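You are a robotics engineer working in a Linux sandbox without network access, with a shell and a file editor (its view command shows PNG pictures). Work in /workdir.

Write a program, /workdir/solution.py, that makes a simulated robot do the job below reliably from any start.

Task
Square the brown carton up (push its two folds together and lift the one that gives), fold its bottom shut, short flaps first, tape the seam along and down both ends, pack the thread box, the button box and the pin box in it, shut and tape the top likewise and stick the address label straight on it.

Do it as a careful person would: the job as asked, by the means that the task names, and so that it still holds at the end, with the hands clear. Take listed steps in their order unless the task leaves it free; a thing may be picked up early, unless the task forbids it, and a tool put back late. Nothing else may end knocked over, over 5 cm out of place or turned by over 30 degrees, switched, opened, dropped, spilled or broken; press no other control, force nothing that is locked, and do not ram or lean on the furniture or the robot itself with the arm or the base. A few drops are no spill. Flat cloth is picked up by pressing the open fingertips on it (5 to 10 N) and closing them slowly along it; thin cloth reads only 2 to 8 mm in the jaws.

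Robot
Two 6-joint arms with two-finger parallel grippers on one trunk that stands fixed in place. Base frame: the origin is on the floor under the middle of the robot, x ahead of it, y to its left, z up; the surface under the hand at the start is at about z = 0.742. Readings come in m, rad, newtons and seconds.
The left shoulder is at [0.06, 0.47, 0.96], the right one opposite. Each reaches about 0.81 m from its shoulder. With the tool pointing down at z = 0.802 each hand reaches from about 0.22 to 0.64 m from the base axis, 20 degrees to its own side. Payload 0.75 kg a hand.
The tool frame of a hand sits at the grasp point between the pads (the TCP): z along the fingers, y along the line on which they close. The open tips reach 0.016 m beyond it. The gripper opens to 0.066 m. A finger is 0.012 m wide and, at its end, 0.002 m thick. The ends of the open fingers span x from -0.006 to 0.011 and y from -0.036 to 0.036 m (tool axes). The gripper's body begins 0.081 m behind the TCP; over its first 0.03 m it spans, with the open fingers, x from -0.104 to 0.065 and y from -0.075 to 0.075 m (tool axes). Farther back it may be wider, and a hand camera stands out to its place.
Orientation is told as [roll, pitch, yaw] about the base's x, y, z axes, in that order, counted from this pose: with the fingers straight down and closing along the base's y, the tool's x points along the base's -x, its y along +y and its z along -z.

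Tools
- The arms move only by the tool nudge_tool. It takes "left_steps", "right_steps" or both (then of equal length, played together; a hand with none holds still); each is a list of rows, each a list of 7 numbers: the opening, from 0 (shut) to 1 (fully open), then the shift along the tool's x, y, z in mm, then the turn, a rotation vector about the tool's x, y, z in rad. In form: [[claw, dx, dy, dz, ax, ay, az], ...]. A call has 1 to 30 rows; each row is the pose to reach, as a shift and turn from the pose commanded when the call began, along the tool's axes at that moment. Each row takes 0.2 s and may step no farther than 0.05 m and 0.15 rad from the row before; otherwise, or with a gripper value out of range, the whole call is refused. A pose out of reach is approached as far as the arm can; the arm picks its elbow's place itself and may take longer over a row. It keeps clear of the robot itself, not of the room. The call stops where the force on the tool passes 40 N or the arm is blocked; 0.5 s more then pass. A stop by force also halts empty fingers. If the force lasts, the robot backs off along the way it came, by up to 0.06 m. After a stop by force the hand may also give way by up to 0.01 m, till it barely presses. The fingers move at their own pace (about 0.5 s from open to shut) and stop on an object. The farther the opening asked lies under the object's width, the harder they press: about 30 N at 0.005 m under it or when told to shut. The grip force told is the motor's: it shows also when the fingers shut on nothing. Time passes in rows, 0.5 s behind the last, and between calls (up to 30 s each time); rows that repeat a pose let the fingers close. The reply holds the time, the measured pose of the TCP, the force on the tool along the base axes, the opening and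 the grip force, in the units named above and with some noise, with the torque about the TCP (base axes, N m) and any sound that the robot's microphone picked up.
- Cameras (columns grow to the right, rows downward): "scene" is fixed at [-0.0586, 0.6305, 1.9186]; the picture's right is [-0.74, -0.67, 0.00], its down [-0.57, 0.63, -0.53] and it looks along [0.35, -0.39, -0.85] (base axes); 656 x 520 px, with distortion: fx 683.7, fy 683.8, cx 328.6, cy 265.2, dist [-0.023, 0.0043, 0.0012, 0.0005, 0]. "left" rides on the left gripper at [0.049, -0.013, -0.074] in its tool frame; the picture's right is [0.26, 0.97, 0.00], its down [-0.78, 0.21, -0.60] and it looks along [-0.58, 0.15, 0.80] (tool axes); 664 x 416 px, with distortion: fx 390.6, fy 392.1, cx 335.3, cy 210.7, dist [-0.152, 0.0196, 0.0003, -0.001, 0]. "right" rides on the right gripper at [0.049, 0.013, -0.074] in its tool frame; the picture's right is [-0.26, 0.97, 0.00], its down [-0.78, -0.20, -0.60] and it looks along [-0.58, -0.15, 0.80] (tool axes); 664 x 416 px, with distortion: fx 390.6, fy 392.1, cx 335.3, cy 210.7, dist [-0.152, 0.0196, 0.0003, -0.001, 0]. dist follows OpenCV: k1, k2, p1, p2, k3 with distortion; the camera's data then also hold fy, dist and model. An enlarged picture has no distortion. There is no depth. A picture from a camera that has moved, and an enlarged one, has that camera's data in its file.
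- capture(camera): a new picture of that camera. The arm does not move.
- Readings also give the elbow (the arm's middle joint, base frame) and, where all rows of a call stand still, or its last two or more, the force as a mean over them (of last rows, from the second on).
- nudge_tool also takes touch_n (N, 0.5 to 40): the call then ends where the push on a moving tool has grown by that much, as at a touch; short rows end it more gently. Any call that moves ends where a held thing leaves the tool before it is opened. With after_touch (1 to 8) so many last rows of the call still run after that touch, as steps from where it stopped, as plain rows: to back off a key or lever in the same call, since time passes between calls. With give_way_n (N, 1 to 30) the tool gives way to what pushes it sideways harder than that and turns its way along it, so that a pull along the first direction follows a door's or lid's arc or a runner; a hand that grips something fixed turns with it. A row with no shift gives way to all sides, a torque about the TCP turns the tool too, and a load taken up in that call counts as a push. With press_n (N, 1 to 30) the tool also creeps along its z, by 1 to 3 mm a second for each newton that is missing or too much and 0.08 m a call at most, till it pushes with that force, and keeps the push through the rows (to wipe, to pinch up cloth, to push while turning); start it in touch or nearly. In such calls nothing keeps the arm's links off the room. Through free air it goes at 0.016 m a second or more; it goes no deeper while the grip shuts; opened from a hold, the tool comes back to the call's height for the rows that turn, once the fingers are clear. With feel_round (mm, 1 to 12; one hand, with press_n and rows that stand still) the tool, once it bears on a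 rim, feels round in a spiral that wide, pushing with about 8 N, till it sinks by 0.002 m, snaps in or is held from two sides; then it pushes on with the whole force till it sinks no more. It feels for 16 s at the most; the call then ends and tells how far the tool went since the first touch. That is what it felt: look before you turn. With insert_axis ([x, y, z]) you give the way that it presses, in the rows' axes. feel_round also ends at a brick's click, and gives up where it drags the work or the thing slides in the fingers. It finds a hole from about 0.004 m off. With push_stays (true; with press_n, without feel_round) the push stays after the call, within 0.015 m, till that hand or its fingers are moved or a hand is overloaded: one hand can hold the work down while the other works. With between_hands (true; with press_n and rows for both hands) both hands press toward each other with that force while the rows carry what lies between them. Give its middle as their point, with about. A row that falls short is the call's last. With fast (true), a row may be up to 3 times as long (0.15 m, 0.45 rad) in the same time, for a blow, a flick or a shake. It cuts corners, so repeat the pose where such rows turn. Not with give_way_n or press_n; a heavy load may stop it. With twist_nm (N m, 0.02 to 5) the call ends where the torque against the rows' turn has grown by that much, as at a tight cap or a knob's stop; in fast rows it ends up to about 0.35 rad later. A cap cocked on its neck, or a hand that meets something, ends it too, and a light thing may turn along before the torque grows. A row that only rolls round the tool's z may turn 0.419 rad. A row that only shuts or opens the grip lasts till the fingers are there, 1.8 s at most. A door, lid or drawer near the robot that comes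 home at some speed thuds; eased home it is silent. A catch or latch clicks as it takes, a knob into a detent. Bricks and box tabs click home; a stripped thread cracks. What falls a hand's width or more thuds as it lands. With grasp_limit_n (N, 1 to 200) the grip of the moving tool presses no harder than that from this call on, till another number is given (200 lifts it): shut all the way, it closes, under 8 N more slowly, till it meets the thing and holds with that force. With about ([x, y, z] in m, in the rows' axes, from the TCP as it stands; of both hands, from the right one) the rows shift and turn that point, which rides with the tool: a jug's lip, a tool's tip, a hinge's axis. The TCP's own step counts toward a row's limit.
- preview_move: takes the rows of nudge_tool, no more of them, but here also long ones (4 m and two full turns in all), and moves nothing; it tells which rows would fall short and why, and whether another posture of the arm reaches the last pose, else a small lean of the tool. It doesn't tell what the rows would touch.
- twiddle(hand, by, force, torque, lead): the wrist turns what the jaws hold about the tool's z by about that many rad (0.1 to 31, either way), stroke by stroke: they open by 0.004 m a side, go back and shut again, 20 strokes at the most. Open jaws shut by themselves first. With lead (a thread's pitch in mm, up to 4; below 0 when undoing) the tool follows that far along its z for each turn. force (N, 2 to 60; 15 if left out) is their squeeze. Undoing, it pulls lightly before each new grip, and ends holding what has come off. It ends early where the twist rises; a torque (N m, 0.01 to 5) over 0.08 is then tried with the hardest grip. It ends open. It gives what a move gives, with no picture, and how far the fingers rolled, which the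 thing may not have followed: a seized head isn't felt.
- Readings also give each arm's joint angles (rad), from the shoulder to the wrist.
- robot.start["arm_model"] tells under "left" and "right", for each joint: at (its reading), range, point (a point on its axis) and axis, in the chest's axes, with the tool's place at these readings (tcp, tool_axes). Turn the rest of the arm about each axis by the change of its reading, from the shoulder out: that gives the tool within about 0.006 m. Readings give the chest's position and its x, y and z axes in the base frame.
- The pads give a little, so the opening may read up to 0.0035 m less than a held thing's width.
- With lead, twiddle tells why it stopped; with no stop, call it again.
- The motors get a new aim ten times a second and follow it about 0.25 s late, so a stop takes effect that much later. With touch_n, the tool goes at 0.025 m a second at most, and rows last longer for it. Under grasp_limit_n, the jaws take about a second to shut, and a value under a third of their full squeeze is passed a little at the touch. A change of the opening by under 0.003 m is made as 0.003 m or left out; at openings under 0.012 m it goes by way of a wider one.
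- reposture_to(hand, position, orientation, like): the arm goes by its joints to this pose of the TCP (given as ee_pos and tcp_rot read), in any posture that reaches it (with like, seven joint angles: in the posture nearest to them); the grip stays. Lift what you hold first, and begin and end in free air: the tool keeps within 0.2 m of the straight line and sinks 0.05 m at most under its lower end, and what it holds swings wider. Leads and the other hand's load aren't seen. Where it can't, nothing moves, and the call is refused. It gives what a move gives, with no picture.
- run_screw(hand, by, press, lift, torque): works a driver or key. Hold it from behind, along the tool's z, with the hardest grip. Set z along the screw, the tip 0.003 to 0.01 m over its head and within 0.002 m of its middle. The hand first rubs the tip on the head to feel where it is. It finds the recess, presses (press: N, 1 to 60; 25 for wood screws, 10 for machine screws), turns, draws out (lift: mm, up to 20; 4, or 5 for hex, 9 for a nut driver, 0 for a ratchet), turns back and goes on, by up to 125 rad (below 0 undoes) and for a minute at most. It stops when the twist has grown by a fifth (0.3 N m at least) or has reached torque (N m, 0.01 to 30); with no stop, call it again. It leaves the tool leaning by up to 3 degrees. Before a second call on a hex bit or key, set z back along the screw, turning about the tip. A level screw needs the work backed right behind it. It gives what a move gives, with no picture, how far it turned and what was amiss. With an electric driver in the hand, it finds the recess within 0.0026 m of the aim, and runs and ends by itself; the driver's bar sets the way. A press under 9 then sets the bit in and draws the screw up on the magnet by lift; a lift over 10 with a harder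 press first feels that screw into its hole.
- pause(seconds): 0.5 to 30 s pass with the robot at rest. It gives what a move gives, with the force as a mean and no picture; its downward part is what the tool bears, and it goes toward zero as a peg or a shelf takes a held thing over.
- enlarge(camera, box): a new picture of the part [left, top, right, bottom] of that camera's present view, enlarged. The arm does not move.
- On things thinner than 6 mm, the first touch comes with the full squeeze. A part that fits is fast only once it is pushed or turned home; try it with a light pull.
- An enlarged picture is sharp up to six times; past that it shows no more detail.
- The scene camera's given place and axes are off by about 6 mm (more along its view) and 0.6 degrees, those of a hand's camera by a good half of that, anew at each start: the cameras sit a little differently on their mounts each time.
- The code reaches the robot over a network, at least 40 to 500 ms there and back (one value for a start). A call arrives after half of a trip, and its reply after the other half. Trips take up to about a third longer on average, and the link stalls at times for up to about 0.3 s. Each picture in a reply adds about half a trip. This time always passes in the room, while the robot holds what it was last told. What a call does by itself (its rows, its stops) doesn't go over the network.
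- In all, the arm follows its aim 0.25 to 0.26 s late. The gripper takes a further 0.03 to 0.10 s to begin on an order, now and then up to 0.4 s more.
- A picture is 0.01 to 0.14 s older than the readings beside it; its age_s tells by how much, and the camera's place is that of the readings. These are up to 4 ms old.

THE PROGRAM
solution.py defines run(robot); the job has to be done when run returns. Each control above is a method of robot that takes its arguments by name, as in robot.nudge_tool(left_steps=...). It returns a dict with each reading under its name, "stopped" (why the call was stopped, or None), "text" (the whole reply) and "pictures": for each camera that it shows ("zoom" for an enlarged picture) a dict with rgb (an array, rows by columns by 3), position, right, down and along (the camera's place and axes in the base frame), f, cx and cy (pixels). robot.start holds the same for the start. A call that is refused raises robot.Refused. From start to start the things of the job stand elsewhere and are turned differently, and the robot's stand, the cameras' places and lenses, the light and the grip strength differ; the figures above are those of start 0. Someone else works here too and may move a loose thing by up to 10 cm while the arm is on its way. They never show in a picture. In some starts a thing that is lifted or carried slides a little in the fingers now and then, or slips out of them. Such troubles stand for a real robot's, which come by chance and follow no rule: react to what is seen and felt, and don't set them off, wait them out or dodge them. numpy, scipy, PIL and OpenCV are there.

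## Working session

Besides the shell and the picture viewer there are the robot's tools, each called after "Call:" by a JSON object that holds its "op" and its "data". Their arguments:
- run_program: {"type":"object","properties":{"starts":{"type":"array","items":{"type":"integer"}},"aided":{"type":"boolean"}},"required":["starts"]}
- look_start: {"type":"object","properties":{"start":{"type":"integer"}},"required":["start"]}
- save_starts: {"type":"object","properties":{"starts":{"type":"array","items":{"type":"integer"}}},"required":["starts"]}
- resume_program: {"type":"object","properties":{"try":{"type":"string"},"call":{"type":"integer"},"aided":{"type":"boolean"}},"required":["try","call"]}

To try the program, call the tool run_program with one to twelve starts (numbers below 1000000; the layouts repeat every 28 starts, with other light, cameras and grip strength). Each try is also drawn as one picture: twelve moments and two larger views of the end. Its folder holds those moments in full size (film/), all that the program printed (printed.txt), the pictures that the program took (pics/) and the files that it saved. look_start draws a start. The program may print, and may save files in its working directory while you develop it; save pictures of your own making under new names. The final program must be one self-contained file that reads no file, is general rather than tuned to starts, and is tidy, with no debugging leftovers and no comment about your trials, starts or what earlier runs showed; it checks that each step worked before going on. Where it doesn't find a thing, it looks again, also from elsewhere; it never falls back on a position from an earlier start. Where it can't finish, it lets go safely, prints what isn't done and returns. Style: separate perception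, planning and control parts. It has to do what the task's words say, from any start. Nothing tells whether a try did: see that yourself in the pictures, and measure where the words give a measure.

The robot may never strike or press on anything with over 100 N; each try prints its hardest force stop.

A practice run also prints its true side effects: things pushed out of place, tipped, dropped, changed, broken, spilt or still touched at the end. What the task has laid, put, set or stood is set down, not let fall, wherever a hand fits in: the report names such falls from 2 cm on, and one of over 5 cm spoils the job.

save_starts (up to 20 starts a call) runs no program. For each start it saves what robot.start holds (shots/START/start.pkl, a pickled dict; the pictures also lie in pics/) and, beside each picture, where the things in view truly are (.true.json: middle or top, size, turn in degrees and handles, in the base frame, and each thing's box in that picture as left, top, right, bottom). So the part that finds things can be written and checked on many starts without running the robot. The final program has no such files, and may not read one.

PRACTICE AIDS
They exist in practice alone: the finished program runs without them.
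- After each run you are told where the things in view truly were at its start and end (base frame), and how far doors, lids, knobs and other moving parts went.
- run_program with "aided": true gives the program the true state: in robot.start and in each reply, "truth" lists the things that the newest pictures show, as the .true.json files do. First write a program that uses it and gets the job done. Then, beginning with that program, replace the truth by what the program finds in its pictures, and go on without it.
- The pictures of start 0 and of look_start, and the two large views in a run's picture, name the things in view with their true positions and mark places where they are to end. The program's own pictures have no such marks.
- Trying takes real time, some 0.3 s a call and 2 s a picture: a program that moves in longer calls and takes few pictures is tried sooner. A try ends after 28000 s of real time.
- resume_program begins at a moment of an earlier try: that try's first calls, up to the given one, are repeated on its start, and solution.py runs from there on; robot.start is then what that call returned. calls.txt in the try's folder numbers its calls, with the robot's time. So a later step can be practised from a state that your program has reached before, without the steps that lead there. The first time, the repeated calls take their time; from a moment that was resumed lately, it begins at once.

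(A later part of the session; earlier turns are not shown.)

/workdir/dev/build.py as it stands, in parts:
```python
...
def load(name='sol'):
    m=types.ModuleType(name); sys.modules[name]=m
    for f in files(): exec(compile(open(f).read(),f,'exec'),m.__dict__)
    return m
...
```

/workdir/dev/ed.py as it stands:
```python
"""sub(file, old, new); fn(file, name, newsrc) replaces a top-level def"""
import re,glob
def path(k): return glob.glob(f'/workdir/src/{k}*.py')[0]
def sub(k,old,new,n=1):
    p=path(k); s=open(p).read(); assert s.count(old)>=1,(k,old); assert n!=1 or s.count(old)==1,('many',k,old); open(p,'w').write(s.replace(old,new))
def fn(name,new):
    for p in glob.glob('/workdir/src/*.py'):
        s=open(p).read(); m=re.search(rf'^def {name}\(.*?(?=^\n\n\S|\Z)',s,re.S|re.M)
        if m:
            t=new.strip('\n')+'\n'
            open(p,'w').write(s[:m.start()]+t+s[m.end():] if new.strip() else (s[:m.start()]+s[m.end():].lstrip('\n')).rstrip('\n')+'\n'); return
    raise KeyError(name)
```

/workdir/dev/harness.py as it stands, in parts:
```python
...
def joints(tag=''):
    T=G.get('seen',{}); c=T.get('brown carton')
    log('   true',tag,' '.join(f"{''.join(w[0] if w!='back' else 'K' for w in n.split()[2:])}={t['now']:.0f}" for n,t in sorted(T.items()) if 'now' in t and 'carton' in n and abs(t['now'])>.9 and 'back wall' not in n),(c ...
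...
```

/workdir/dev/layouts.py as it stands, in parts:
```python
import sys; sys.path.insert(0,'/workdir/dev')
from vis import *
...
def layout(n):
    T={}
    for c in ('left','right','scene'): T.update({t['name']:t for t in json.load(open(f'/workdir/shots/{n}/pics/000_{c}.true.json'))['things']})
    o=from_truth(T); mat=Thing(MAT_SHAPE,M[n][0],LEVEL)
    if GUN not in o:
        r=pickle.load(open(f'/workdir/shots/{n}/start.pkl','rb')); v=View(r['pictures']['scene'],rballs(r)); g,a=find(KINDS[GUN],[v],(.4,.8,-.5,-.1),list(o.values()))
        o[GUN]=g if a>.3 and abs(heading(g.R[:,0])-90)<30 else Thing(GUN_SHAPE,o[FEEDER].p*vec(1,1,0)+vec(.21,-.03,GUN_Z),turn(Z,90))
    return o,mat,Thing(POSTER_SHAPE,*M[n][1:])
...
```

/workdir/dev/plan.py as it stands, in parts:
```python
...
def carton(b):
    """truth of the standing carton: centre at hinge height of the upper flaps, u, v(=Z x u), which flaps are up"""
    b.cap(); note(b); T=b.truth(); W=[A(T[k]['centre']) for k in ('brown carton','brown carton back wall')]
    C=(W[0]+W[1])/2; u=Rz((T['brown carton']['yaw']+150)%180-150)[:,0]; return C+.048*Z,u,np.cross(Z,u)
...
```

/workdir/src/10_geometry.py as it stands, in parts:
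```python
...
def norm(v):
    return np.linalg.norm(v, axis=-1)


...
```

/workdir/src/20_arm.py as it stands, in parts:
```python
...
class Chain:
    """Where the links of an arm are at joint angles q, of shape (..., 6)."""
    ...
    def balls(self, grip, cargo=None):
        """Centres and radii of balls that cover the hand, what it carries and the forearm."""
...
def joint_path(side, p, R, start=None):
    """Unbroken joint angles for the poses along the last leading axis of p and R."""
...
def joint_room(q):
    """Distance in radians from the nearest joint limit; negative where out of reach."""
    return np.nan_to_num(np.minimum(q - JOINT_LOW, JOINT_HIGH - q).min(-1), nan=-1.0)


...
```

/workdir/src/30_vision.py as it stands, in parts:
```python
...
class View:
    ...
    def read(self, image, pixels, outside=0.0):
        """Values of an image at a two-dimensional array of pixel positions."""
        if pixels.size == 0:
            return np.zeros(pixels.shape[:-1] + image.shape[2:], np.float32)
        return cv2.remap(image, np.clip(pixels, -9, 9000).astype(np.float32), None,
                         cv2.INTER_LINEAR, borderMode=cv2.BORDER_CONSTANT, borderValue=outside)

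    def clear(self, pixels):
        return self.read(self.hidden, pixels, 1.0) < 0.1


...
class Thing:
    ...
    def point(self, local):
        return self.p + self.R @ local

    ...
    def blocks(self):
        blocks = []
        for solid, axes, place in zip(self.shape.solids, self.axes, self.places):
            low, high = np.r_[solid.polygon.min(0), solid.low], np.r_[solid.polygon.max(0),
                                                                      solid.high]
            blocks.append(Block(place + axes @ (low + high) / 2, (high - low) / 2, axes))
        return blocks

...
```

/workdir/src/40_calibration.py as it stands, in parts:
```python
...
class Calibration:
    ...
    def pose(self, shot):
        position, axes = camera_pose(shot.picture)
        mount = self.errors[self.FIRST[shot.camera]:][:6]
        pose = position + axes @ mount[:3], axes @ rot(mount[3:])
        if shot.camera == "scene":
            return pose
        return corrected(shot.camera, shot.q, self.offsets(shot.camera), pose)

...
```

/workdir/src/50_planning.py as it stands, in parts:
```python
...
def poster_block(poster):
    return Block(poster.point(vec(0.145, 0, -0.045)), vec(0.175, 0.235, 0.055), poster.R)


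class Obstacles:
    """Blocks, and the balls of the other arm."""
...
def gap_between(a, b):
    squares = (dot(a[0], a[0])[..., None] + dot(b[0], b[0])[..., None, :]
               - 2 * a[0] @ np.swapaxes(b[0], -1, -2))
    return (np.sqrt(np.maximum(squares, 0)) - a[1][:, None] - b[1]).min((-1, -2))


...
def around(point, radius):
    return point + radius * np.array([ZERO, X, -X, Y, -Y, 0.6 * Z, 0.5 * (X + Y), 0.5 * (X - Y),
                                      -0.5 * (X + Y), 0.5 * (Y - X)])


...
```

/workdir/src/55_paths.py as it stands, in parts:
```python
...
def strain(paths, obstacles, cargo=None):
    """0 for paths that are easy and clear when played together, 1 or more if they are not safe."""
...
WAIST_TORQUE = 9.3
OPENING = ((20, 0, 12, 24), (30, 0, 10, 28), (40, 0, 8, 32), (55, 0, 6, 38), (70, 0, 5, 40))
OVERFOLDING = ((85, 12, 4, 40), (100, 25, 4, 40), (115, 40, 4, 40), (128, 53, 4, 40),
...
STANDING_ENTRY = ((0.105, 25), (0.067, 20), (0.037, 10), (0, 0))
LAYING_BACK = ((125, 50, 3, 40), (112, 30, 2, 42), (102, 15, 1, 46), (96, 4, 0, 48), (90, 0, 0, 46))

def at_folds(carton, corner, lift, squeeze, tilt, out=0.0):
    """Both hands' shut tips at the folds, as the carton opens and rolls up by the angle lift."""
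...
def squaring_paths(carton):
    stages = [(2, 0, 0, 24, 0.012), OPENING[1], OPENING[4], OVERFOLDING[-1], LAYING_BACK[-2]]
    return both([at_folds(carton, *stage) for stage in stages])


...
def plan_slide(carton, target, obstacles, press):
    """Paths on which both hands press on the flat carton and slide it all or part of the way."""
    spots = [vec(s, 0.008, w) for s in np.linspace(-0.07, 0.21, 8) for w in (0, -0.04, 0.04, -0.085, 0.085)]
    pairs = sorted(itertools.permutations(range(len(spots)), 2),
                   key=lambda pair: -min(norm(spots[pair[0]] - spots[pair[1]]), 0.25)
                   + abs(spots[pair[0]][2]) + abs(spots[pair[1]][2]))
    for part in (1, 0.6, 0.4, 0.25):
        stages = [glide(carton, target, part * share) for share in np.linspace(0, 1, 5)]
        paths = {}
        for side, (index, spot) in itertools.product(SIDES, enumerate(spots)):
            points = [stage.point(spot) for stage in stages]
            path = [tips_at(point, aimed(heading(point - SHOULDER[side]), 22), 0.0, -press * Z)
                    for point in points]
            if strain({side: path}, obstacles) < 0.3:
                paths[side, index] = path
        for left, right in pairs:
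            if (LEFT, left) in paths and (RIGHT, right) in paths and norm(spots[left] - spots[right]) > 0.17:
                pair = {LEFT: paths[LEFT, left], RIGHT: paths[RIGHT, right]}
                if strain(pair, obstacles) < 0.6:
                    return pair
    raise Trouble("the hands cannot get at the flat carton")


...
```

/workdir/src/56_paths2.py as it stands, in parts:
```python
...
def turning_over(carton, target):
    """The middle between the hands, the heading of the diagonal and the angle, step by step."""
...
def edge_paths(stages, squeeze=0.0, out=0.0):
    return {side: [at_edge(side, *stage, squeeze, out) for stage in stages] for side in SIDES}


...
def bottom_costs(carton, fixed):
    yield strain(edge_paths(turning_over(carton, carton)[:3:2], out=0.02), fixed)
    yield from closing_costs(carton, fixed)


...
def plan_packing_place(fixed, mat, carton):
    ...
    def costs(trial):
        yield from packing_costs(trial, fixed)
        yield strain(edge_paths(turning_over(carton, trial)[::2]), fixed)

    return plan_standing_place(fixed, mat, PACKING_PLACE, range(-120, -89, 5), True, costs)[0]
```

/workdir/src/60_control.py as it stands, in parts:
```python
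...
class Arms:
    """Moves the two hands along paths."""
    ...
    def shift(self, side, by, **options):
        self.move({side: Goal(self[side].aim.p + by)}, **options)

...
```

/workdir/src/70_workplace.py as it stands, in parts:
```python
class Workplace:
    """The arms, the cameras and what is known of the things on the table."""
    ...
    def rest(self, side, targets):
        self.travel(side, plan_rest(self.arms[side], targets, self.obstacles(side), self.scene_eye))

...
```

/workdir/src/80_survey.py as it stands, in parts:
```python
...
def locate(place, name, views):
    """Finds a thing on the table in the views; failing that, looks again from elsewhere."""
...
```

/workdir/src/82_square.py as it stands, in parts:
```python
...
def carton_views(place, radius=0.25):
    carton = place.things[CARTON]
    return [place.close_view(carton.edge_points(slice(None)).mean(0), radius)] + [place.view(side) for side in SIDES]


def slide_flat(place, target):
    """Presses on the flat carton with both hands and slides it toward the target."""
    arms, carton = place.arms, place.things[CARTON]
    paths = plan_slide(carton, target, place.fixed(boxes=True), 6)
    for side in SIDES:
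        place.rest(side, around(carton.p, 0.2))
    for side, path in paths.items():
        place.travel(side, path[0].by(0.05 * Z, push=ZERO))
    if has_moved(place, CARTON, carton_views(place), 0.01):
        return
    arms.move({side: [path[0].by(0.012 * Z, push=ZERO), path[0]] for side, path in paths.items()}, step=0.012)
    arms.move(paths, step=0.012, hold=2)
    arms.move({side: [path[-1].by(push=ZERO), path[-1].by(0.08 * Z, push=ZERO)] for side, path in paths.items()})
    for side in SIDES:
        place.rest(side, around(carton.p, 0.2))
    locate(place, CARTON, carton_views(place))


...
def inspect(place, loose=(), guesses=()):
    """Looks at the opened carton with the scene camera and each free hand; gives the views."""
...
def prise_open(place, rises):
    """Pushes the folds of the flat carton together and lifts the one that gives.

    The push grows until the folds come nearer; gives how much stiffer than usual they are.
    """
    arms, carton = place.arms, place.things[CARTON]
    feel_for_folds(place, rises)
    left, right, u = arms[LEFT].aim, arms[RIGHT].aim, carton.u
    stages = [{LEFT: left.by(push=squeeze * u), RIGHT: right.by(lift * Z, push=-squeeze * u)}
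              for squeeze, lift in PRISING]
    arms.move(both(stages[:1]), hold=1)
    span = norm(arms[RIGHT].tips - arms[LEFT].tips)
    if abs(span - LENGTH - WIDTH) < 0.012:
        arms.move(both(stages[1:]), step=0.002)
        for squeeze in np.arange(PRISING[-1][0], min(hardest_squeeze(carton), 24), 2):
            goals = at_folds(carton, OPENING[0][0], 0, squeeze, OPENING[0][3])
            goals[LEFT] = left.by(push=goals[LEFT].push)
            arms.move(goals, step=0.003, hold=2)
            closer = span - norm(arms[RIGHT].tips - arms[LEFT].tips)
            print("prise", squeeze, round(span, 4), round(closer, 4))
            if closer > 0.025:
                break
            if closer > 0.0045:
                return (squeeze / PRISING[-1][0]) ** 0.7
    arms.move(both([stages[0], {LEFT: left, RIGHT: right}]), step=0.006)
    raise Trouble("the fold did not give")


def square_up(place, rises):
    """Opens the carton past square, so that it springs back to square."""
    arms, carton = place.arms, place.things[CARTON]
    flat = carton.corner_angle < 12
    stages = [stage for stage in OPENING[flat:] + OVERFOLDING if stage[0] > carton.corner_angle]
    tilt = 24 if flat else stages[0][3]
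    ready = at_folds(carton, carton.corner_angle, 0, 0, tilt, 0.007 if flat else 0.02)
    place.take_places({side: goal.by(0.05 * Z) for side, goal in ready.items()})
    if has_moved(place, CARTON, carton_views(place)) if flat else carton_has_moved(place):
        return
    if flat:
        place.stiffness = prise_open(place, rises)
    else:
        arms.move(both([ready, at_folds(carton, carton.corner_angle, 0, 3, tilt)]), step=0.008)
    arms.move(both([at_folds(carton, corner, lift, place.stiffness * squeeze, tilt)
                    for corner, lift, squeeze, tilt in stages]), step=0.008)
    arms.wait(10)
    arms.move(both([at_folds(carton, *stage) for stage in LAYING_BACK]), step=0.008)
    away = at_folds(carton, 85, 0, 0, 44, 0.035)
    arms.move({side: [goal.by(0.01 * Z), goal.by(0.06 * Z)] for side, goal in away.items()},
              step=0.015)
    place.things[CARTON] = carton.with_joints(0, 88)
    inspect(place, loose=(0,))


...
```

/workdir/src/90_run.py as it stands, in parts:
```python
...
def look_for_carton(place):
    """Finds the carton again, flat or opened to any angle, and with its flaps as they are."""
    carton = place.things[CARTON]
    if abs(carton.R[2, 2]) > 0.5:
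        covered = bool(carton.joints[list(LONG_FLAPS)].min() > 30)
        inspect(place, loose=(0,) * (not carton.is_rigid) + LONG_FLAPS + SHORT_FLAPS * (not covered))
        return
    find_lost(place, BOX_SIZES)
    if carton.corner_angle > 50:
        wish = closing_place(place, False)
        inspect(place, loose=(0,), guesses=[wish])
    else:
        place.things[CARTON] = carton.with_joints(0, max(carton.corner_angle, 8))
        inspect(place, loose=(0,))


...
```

```bash
cd /workdir; cat > /tmp/e7.py <<'EOF'
import sys; sys.path.insert(0,'/workdir/dev')
from ed import *
sub('82','''    stages = [stage for stage in OPENING[flat:] + OVERFOLDING if stage[0] > carton.corner_angle]''','''    stages = [stage for stage in OPENING[1:] + OVERFOLDING if stage[0] > carton.corner_angle]''')
sub('55','''                    return pair
''','''                    return pair, stages[-1]
''')
sub('55','''    """Paths on which both hands press on the flat carton and slide it all or part of the way."""''','''    """Paths on which both hands slide the flat carton all or part of the way; where it gets to."""''')
sub('82','''    paths = plan_slide(''','''    paths, end = plan_slide(''')
sub('82','''        place.rest(side, around(carton.p, 0.2))
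    locate(place, CARTON, carton_views(place))''','''        place.rest(side, around(carton.p, 0.2))
    place.things[CARTON] = end
    locate(place, CARTON, carton_views(place))''')
sub('90','''        covered = bool(carton.joints[list(LONG_FLAPS)].min() > 30)
        inspect(place, loose=(0,) * (not carton.is_rigid) + LONG_FLAPS + SHORT_FLAPS * (not covered))
''','''        covered = carton.joints[list(LONG_FLAPS)].min() > 30
        flaps = LONG_FLAPS if covered else LONG_FLAPS + SHORT_FLAPS
        inspect(place, loose=flaps if carton.is_rigid else (0, *flaps))
''')
EOF
python3 /tmp/e7.py; cat > dev/dry.py <<'EOF'
"""dry run of the whole job with perfect perception and arms: python3 dev/dry.py N.."""
import sys,traceback; sys.path.insert(0,'/workdir/dev')
from layouts import *
import sol
OUT=[]; sol.print=lambda *a:OUT.append(' '.join(map(str,a))) if str(a[0])[:4] in('Tryi','Stop') else None
class R:
    class Refused(Exception): pass
S={}
def caller():
    return next(f.name for f in traceback.extract_stack()[::-1] if '/src/8' in f.filename or '/src/9' in f.filename)
def _send(s,rows,options):
    P=S['place']; S['calls']+=1
    for side,row in rows.items():
        H=s[side]; last=row[-1]; G=[c.goal for c in row]
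        q=joint_path(side,np.array([g.p for g in G]),np.array([g.R for g in G]),H.read_q)
        qs=joint_path(side,np.array([c.p for c in row]),np.array([c.R for c in row]),H.read_q)
        if joint_room(qs).min()<0: OUT.append(f'sent out of reach {side} {caller()}')
        b=Chain(side,q).balls(max(g.grip for g in G),H.cargo); O=s[OTHER[side]]
        for name,bl in [('stand',STAND),('poster',[P.fixtures['poster']])]+[(k,t.blocks()) for k,t in P.things.items() if k not in('mat',CARTON,LABEL)]:
            gap=Obstacles(bl).gap(*b).min(); who=caller()
            if gap<(0.002 if name not in('stand','poster') else -.004) and not (name==GUN and 'gun' in who or name in BOX_SIZES and 'box' in who or name==FEEDER and who=='take_label'): S['hit'][(who,side[0],name)]=min(gap,S['hit'].get((who,side[0],name),1))
        H.sent,H.aim,H.rubbing=last[:2],last.goal,last.rubbing; H.read_q=q[-1]; H.read=last.goal[:2]; w=0
        near=[k for k,t in P.things.items() if k in BOX_SIZES and norm(t.p-H.read[0])<.06]
        if H.holding in BOX_SIZES or near: w=BOX_SIZES[H.holding or near[0]][1]
        if H.holding==GUN or GUN in P.things and norm(P.things[GUN].point(GUN_GRASP)-H.read[0])<.02: w=.02
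        H.opening=max(w,JAW*last.goal.grip)
    gap=gap_between(*[Chain(h,s[h].q).balls(s[h].aim.grip,s[h].cargo) for h in SIDES])
    if gap<-.006: S['hit'][(caller(),'arms')]=min(gap,S['hit'].get((caller(),'arms'),1))
Arms._send=_send; Arms.call=lambda s,*a,**k:None; Arms.get_in_step=lambda s,h:None
def feel(s,side,d): s.shift(side,.009*d); return s[side].pose[0]
Arms.feel=feel
Workplace.view=Workplace.close_view=lambda *a:None
sol.track_carton=lambda g,*a:(g[0],.8); sol.best_fit=lambda t,*a:(t[0],.8); sol.share_in_carton=lambda *a:1; sol.tape_marks=lambda *a:np.ones(10)
def dry(n):
    o,mat,poster=layout(n); r=R(); r.start=pickle.load(open(f'/workdir/shots/{n}/start.pkl','rb')); P=Workplace(r); S.update(place=P,calls=0,hit={}); OUT.clear(); t0=time.time()
    P.things.update(o,mat=mat); P.fixtures['poster']=poster_block(poster); del P.fixtures['clutter']; moved=[]
    try:
        for step,name in STEPS[2:]: step(P)
    except Trouble as e: OUT.append(f'FAILED {name}: {e}')
    except Exception: OUT.append(traceback.format_exc()[-600:])
    print(n,f"{S['calls']} calls {time.time()-t0:.0f}s",{' '.join(k):round(v*1000) for k,v in S['hit'].items()},*dict.fromkeys(OUT),flush=True)
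if __name__=='__main__':
    for n in sys.argv[1:]: dry(int(n))
EOF
(OMP_NUM_THREADS=1 python3 dev/dry.py $(seq 0 13) > /tmp/d1 2>&1 &  OMP_NUM_THREADS=1 python3 dev/dry.py $(seq 14 27) > /tmp/d2 2>&1; wait); cat /tmp/d1 /tmp/d2 | cut -c1-330 | head -40
```

```text
0 248 calls 23s {} Trying again, as the fold did not give. FAILED squaring the carton up: the fold did not give
1 252 calls 42s {} Trying again, as the fold did not give. FAILED squaring the carton up: the fold did not give
2 236 calls 17s {} Trying again, as the fold did not give. FAILED squaring the carton up: the fold did not give
3 247 calls 20s {} Trying again, as the fold did not give. FAILED squaring the carton up: the fold did not give
4 245 calls 20s {} Trying again, as the fold did not give. FAILED squaring the carton up: the fold did not give
5 250 calls 54s {} Trying again, as the fold did not give. FAILED squaring the carton up: the fold did not give
6 247 calls 45s {} Trying again, as the fold did not give. FAILED squaring the carton up: the fold did not give
7 246 calls 22s {} Trying again, as the fold did not give. FAILED squaring the carton up: the fold did not give
8 248 calls 21s {} Trying again, as the fold did not give. FAILED squaring the carton up: the fold did not give
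9 278 calls 21s {} Trying again, as the fold did not give. FAILED squaring the carton up: the fold did not give
10 237 calls 7s {} Trying again, as the fold did not give. FAILED squaring the carton up: the fold did not give
11 236 calls 7s {} Trying again, as the fold did not give. FAILED squaring the carton up: the fold did not give
12 238 calls 13s {} Trying again, as the fold did not give. FAILED squaring the carton up: the fold did not give
13 259 calls 26s {} Trying again, as the fold did not give. FAILED squaring the carton up: the fold did not give
14 237 calls 10s {} Trying again, as the fold did not give. FAILED squaring the carton up: the fold did not give
15 236 calls 10s {} Trying again, as the fold did not give. FAILED squaring the carton up: the fold did not give
16 248 calls 42s {} Trying again, as the fold did not give. FAILED squaring the carton up: the fold did not give
17 239 calls 33s {} Trying again, as the fold did not give. FAILED squaring the carton up: the fold did not give
18 247 calls 7s {} Trying again, as the fold did not give. FAILED squaring the carton up: the fold did not give
19 265 calls 15s {} Trying again, as the fold did not give. FAILED squaring the carton up: the fold did not give
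20 247 calls 14s {} Trying again, as the fold did not give. FAILED squaring the carton up: the fold did not give
21 248 calls 24s {} Trying again, as the fold did not give. FAILED squaring the carton up: the fold did not give
22 248 calls 13s {} Trying again, as the fold did not give. FAILED squaring the carton up: the fold did not give
23 248 calls 20s {} Trying again, as the fold did not give. FAILED squaring the carton up: the fold did not give
24 246 calls 19s {} Trying again, as the fold did not give. FAILED squaring the carton up: the fold did not give
25 254 calls 25s {} Trying again, as the fold did not give. FAILED squaring the carton up: the fold did not give
26 238 calls 18s {} Trying again, as the fold did not give. FAILED squaring the carton up: the fold did not give
27 249 calls 23s {} Trying again, as the fold did not give. FAILED squaring the carton up: the fold did not give
```

```bash
cd /workdir; grep -h "span" runs/078_start7/log.txt | sed 's/np.float64//g' | cut -c1-110 | head -24; grep -h "prise " runs/076_*/log.txt | head -20 | tr '\n' ';'
```

```text
[135] 5 0 span 0.3404 [2.0] dz [(2.2), (1.2)] F [-5, 8]
[137] 9 0.003 span 0.3402 [2.6] dz [(1.3), (2.9)] F [-11, 1]
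[139] 12 0.007 span 0.3401 [4.1] dz [(1.9), (6.6)] F [-13, 10]
[141] 14 0.012 span 0.3398 [6.4] dz [(1.9), (11.6)] F [-15, 8]
[173] 5 0 span 0.3414 [2.0, 2.0] dz [(-1.3), (1.1)] F [-5, 6]
[175] 9 0.003 span 0.3409 [2.0, 2.0] dz [(-1.3), (3.9)] F [-10, 1]
[177] 12 0.007 span 0.3407 [2.0, 2.0] dz [(-2.6), (7.7)] F [-15, 4]
[179] 14 0.012 span 0.3405 [2.0, 2.0] dz [(-2.8), (12.1)] F [-16, 5]
[181] 14 0.012 span 0.3407 [2.0, 2.0] dz [(-3.0), (12.7)] F [-15, 6]
[183] 16 0.012 span 0.3405 [2.0, 2.0] dz [(-3.1), (13.1)] F [-17, 8]
[185] 18 0.012 span 0.3403 [2.0, 2.0] dz [(-3.0), (13.8)] F [-21, 7]
[224] 5 0 span 0.3395 [2.0, 2.0] dz [(2.8), (1.1)] F [-6, 5]
[226] 9 0.003 span 0.3394 [2.0, 2.0] dz [(2.9), (5.4)] F [-11, 7]
[228] 12 0.007 span 0.3392 [2.0, 2.0] dz [(3.1), (9.3)] F [-14, -2]
[230] 14 0.012 span 0.3391 [2.0, 2.0] dz [(3.1), (14.2)] F [-17, 8]
[232] 14 0.012 span 0.3392 [2.0, 2.0] dz [(3.1), (14.8)] F [-17, 9]
[234] 16 0.012 span 0.3376 [2.0, 2.0] dz [(3.8), (15.3)] F [-18, 11]
[236] 18 0.012 span 0.3376 [2.0, 2.0] dz [(3.8), (16.1)] F [-22, 6]
[134] prise 0.3403 0.0078;[213] prise 0.3401 0.0018;[256] prise 0.3409 0.0;[297] prise 0.3407 0.0053;[114] prise 0.3413 0.0116;[140] prise 0.34 0.0021;[198] prise 0.3402 0.0108;[146] prise 0.3408 0.003;[186] prise 0.3393 0.0036;[224] prise 0.3393 0.005;[104] prise 0.3408 0.011;[134] prise 0.3407 0.003;[170] prise 0.3407 0.0015;[210] prise 0.3411 0.0008;[253] prise 0.3398 0.0003;[297] prise 0.3396 0.0024;[338] prise 0.3407 0.0028;[121] prise 0.3419 0.0111;
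```

```bash
cd /workdir; sed -i 's/OPENING = ((20, 0, 12, 24), (30, 0, 10, 28),/OPENING = ((25, 0, 12, 24), (32, 0, 10, 28),/' src/55_paths.py; sed -i 's/if closer > 0.0045:/if closer > 0.0058:/' src/82_square.py
sed -i 's/H.read=last.goal\[:2\]; w=0/H.read=(last.goal.p+last.goal.push*vec(1,1,0)*.0002,last.goal.R); w=0/' dev/dry.py
cat > dev/D <<'EOF'
#!/bin/bash
export OMP_NUM_THREADS=1; cd /workdir; python3 dev/dry.py $(seq 0 2 27) > /tmp/d1 2>&1 &  python3 dev/dry.py $(seq 1 2 27) > /tmp/d2 2>&1; wait; cat /tmp/d1 /tmp/d2 | cut -c1-${1:-300} | grep -v 's {}$' | head -40
EOF
chmod +x dev/D; python3 dev/dry.py 11 && dev/D
```

```text
11 256 calls 15s {}
6 265 calls 32s {'turn_over r label feeder': -4, 'inspect r label feeder': 0}
8 288 calls 29s {'lay_label arms': -9}
17 277 calls 31s {'square_up l pin box': 0}
19 265 calls 20s {'take_gun r poster': -25, 'put_gun r poster': -25}
21 285 calls 27s {'lay_label arms': -9}
```

```bash
cd /workdir; cat > /tmp/e8.py <<'EOF'
import sys; sys.path.insert(0,'/workdir/dev')
from ed import *
sub('56','''        yield strain(edge_paths(turning_over(carton, trial)[::2]), fixed)
''','''        stages = turning_over(carton, trial)
        yield strain(edge_paths(stages[-1:], out=0.05), fixed)
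        yield strain(edge_paths(stages[::2]), fixed)
''')
sub('56','''turning_over(carton, carton)[:3:2], out=0.02)''','''turning_over(carton, carton)[:3:2], out=0.035)''')
sub('55','''    stages = [(2, 0, 0, 24, 0.012), OPENING[1], OPENING[4], OVERFOLDING[-1], LAYING_BACK[-2]]''','''    stages = [(2, 0, 0, 24, 0.012), OPENING[1], OPENING[4], OVERFOLDING[-1], LAYING_BACK[-2], AWAY]''')
sub('55','''LAYING_BACK = (''','''AWAY = (85, 0, 0, 44, 0.03)
LAYING_BACK = (''')
sub('82','away = at_folds(carton, 85, 0, 0, 44, 0.035)','away = at_folds(carton, *AWAY)')
EOF
python3 /tmp/e8.py; dev/D
```

```text
8 287 calls 29s {'lay_label arms': -9}
19 265 calls 20s {'take_gun r poster': -25, 'put_gun r poster': -25}
21 287 calls 28s {'lay_label arms': -9}
```

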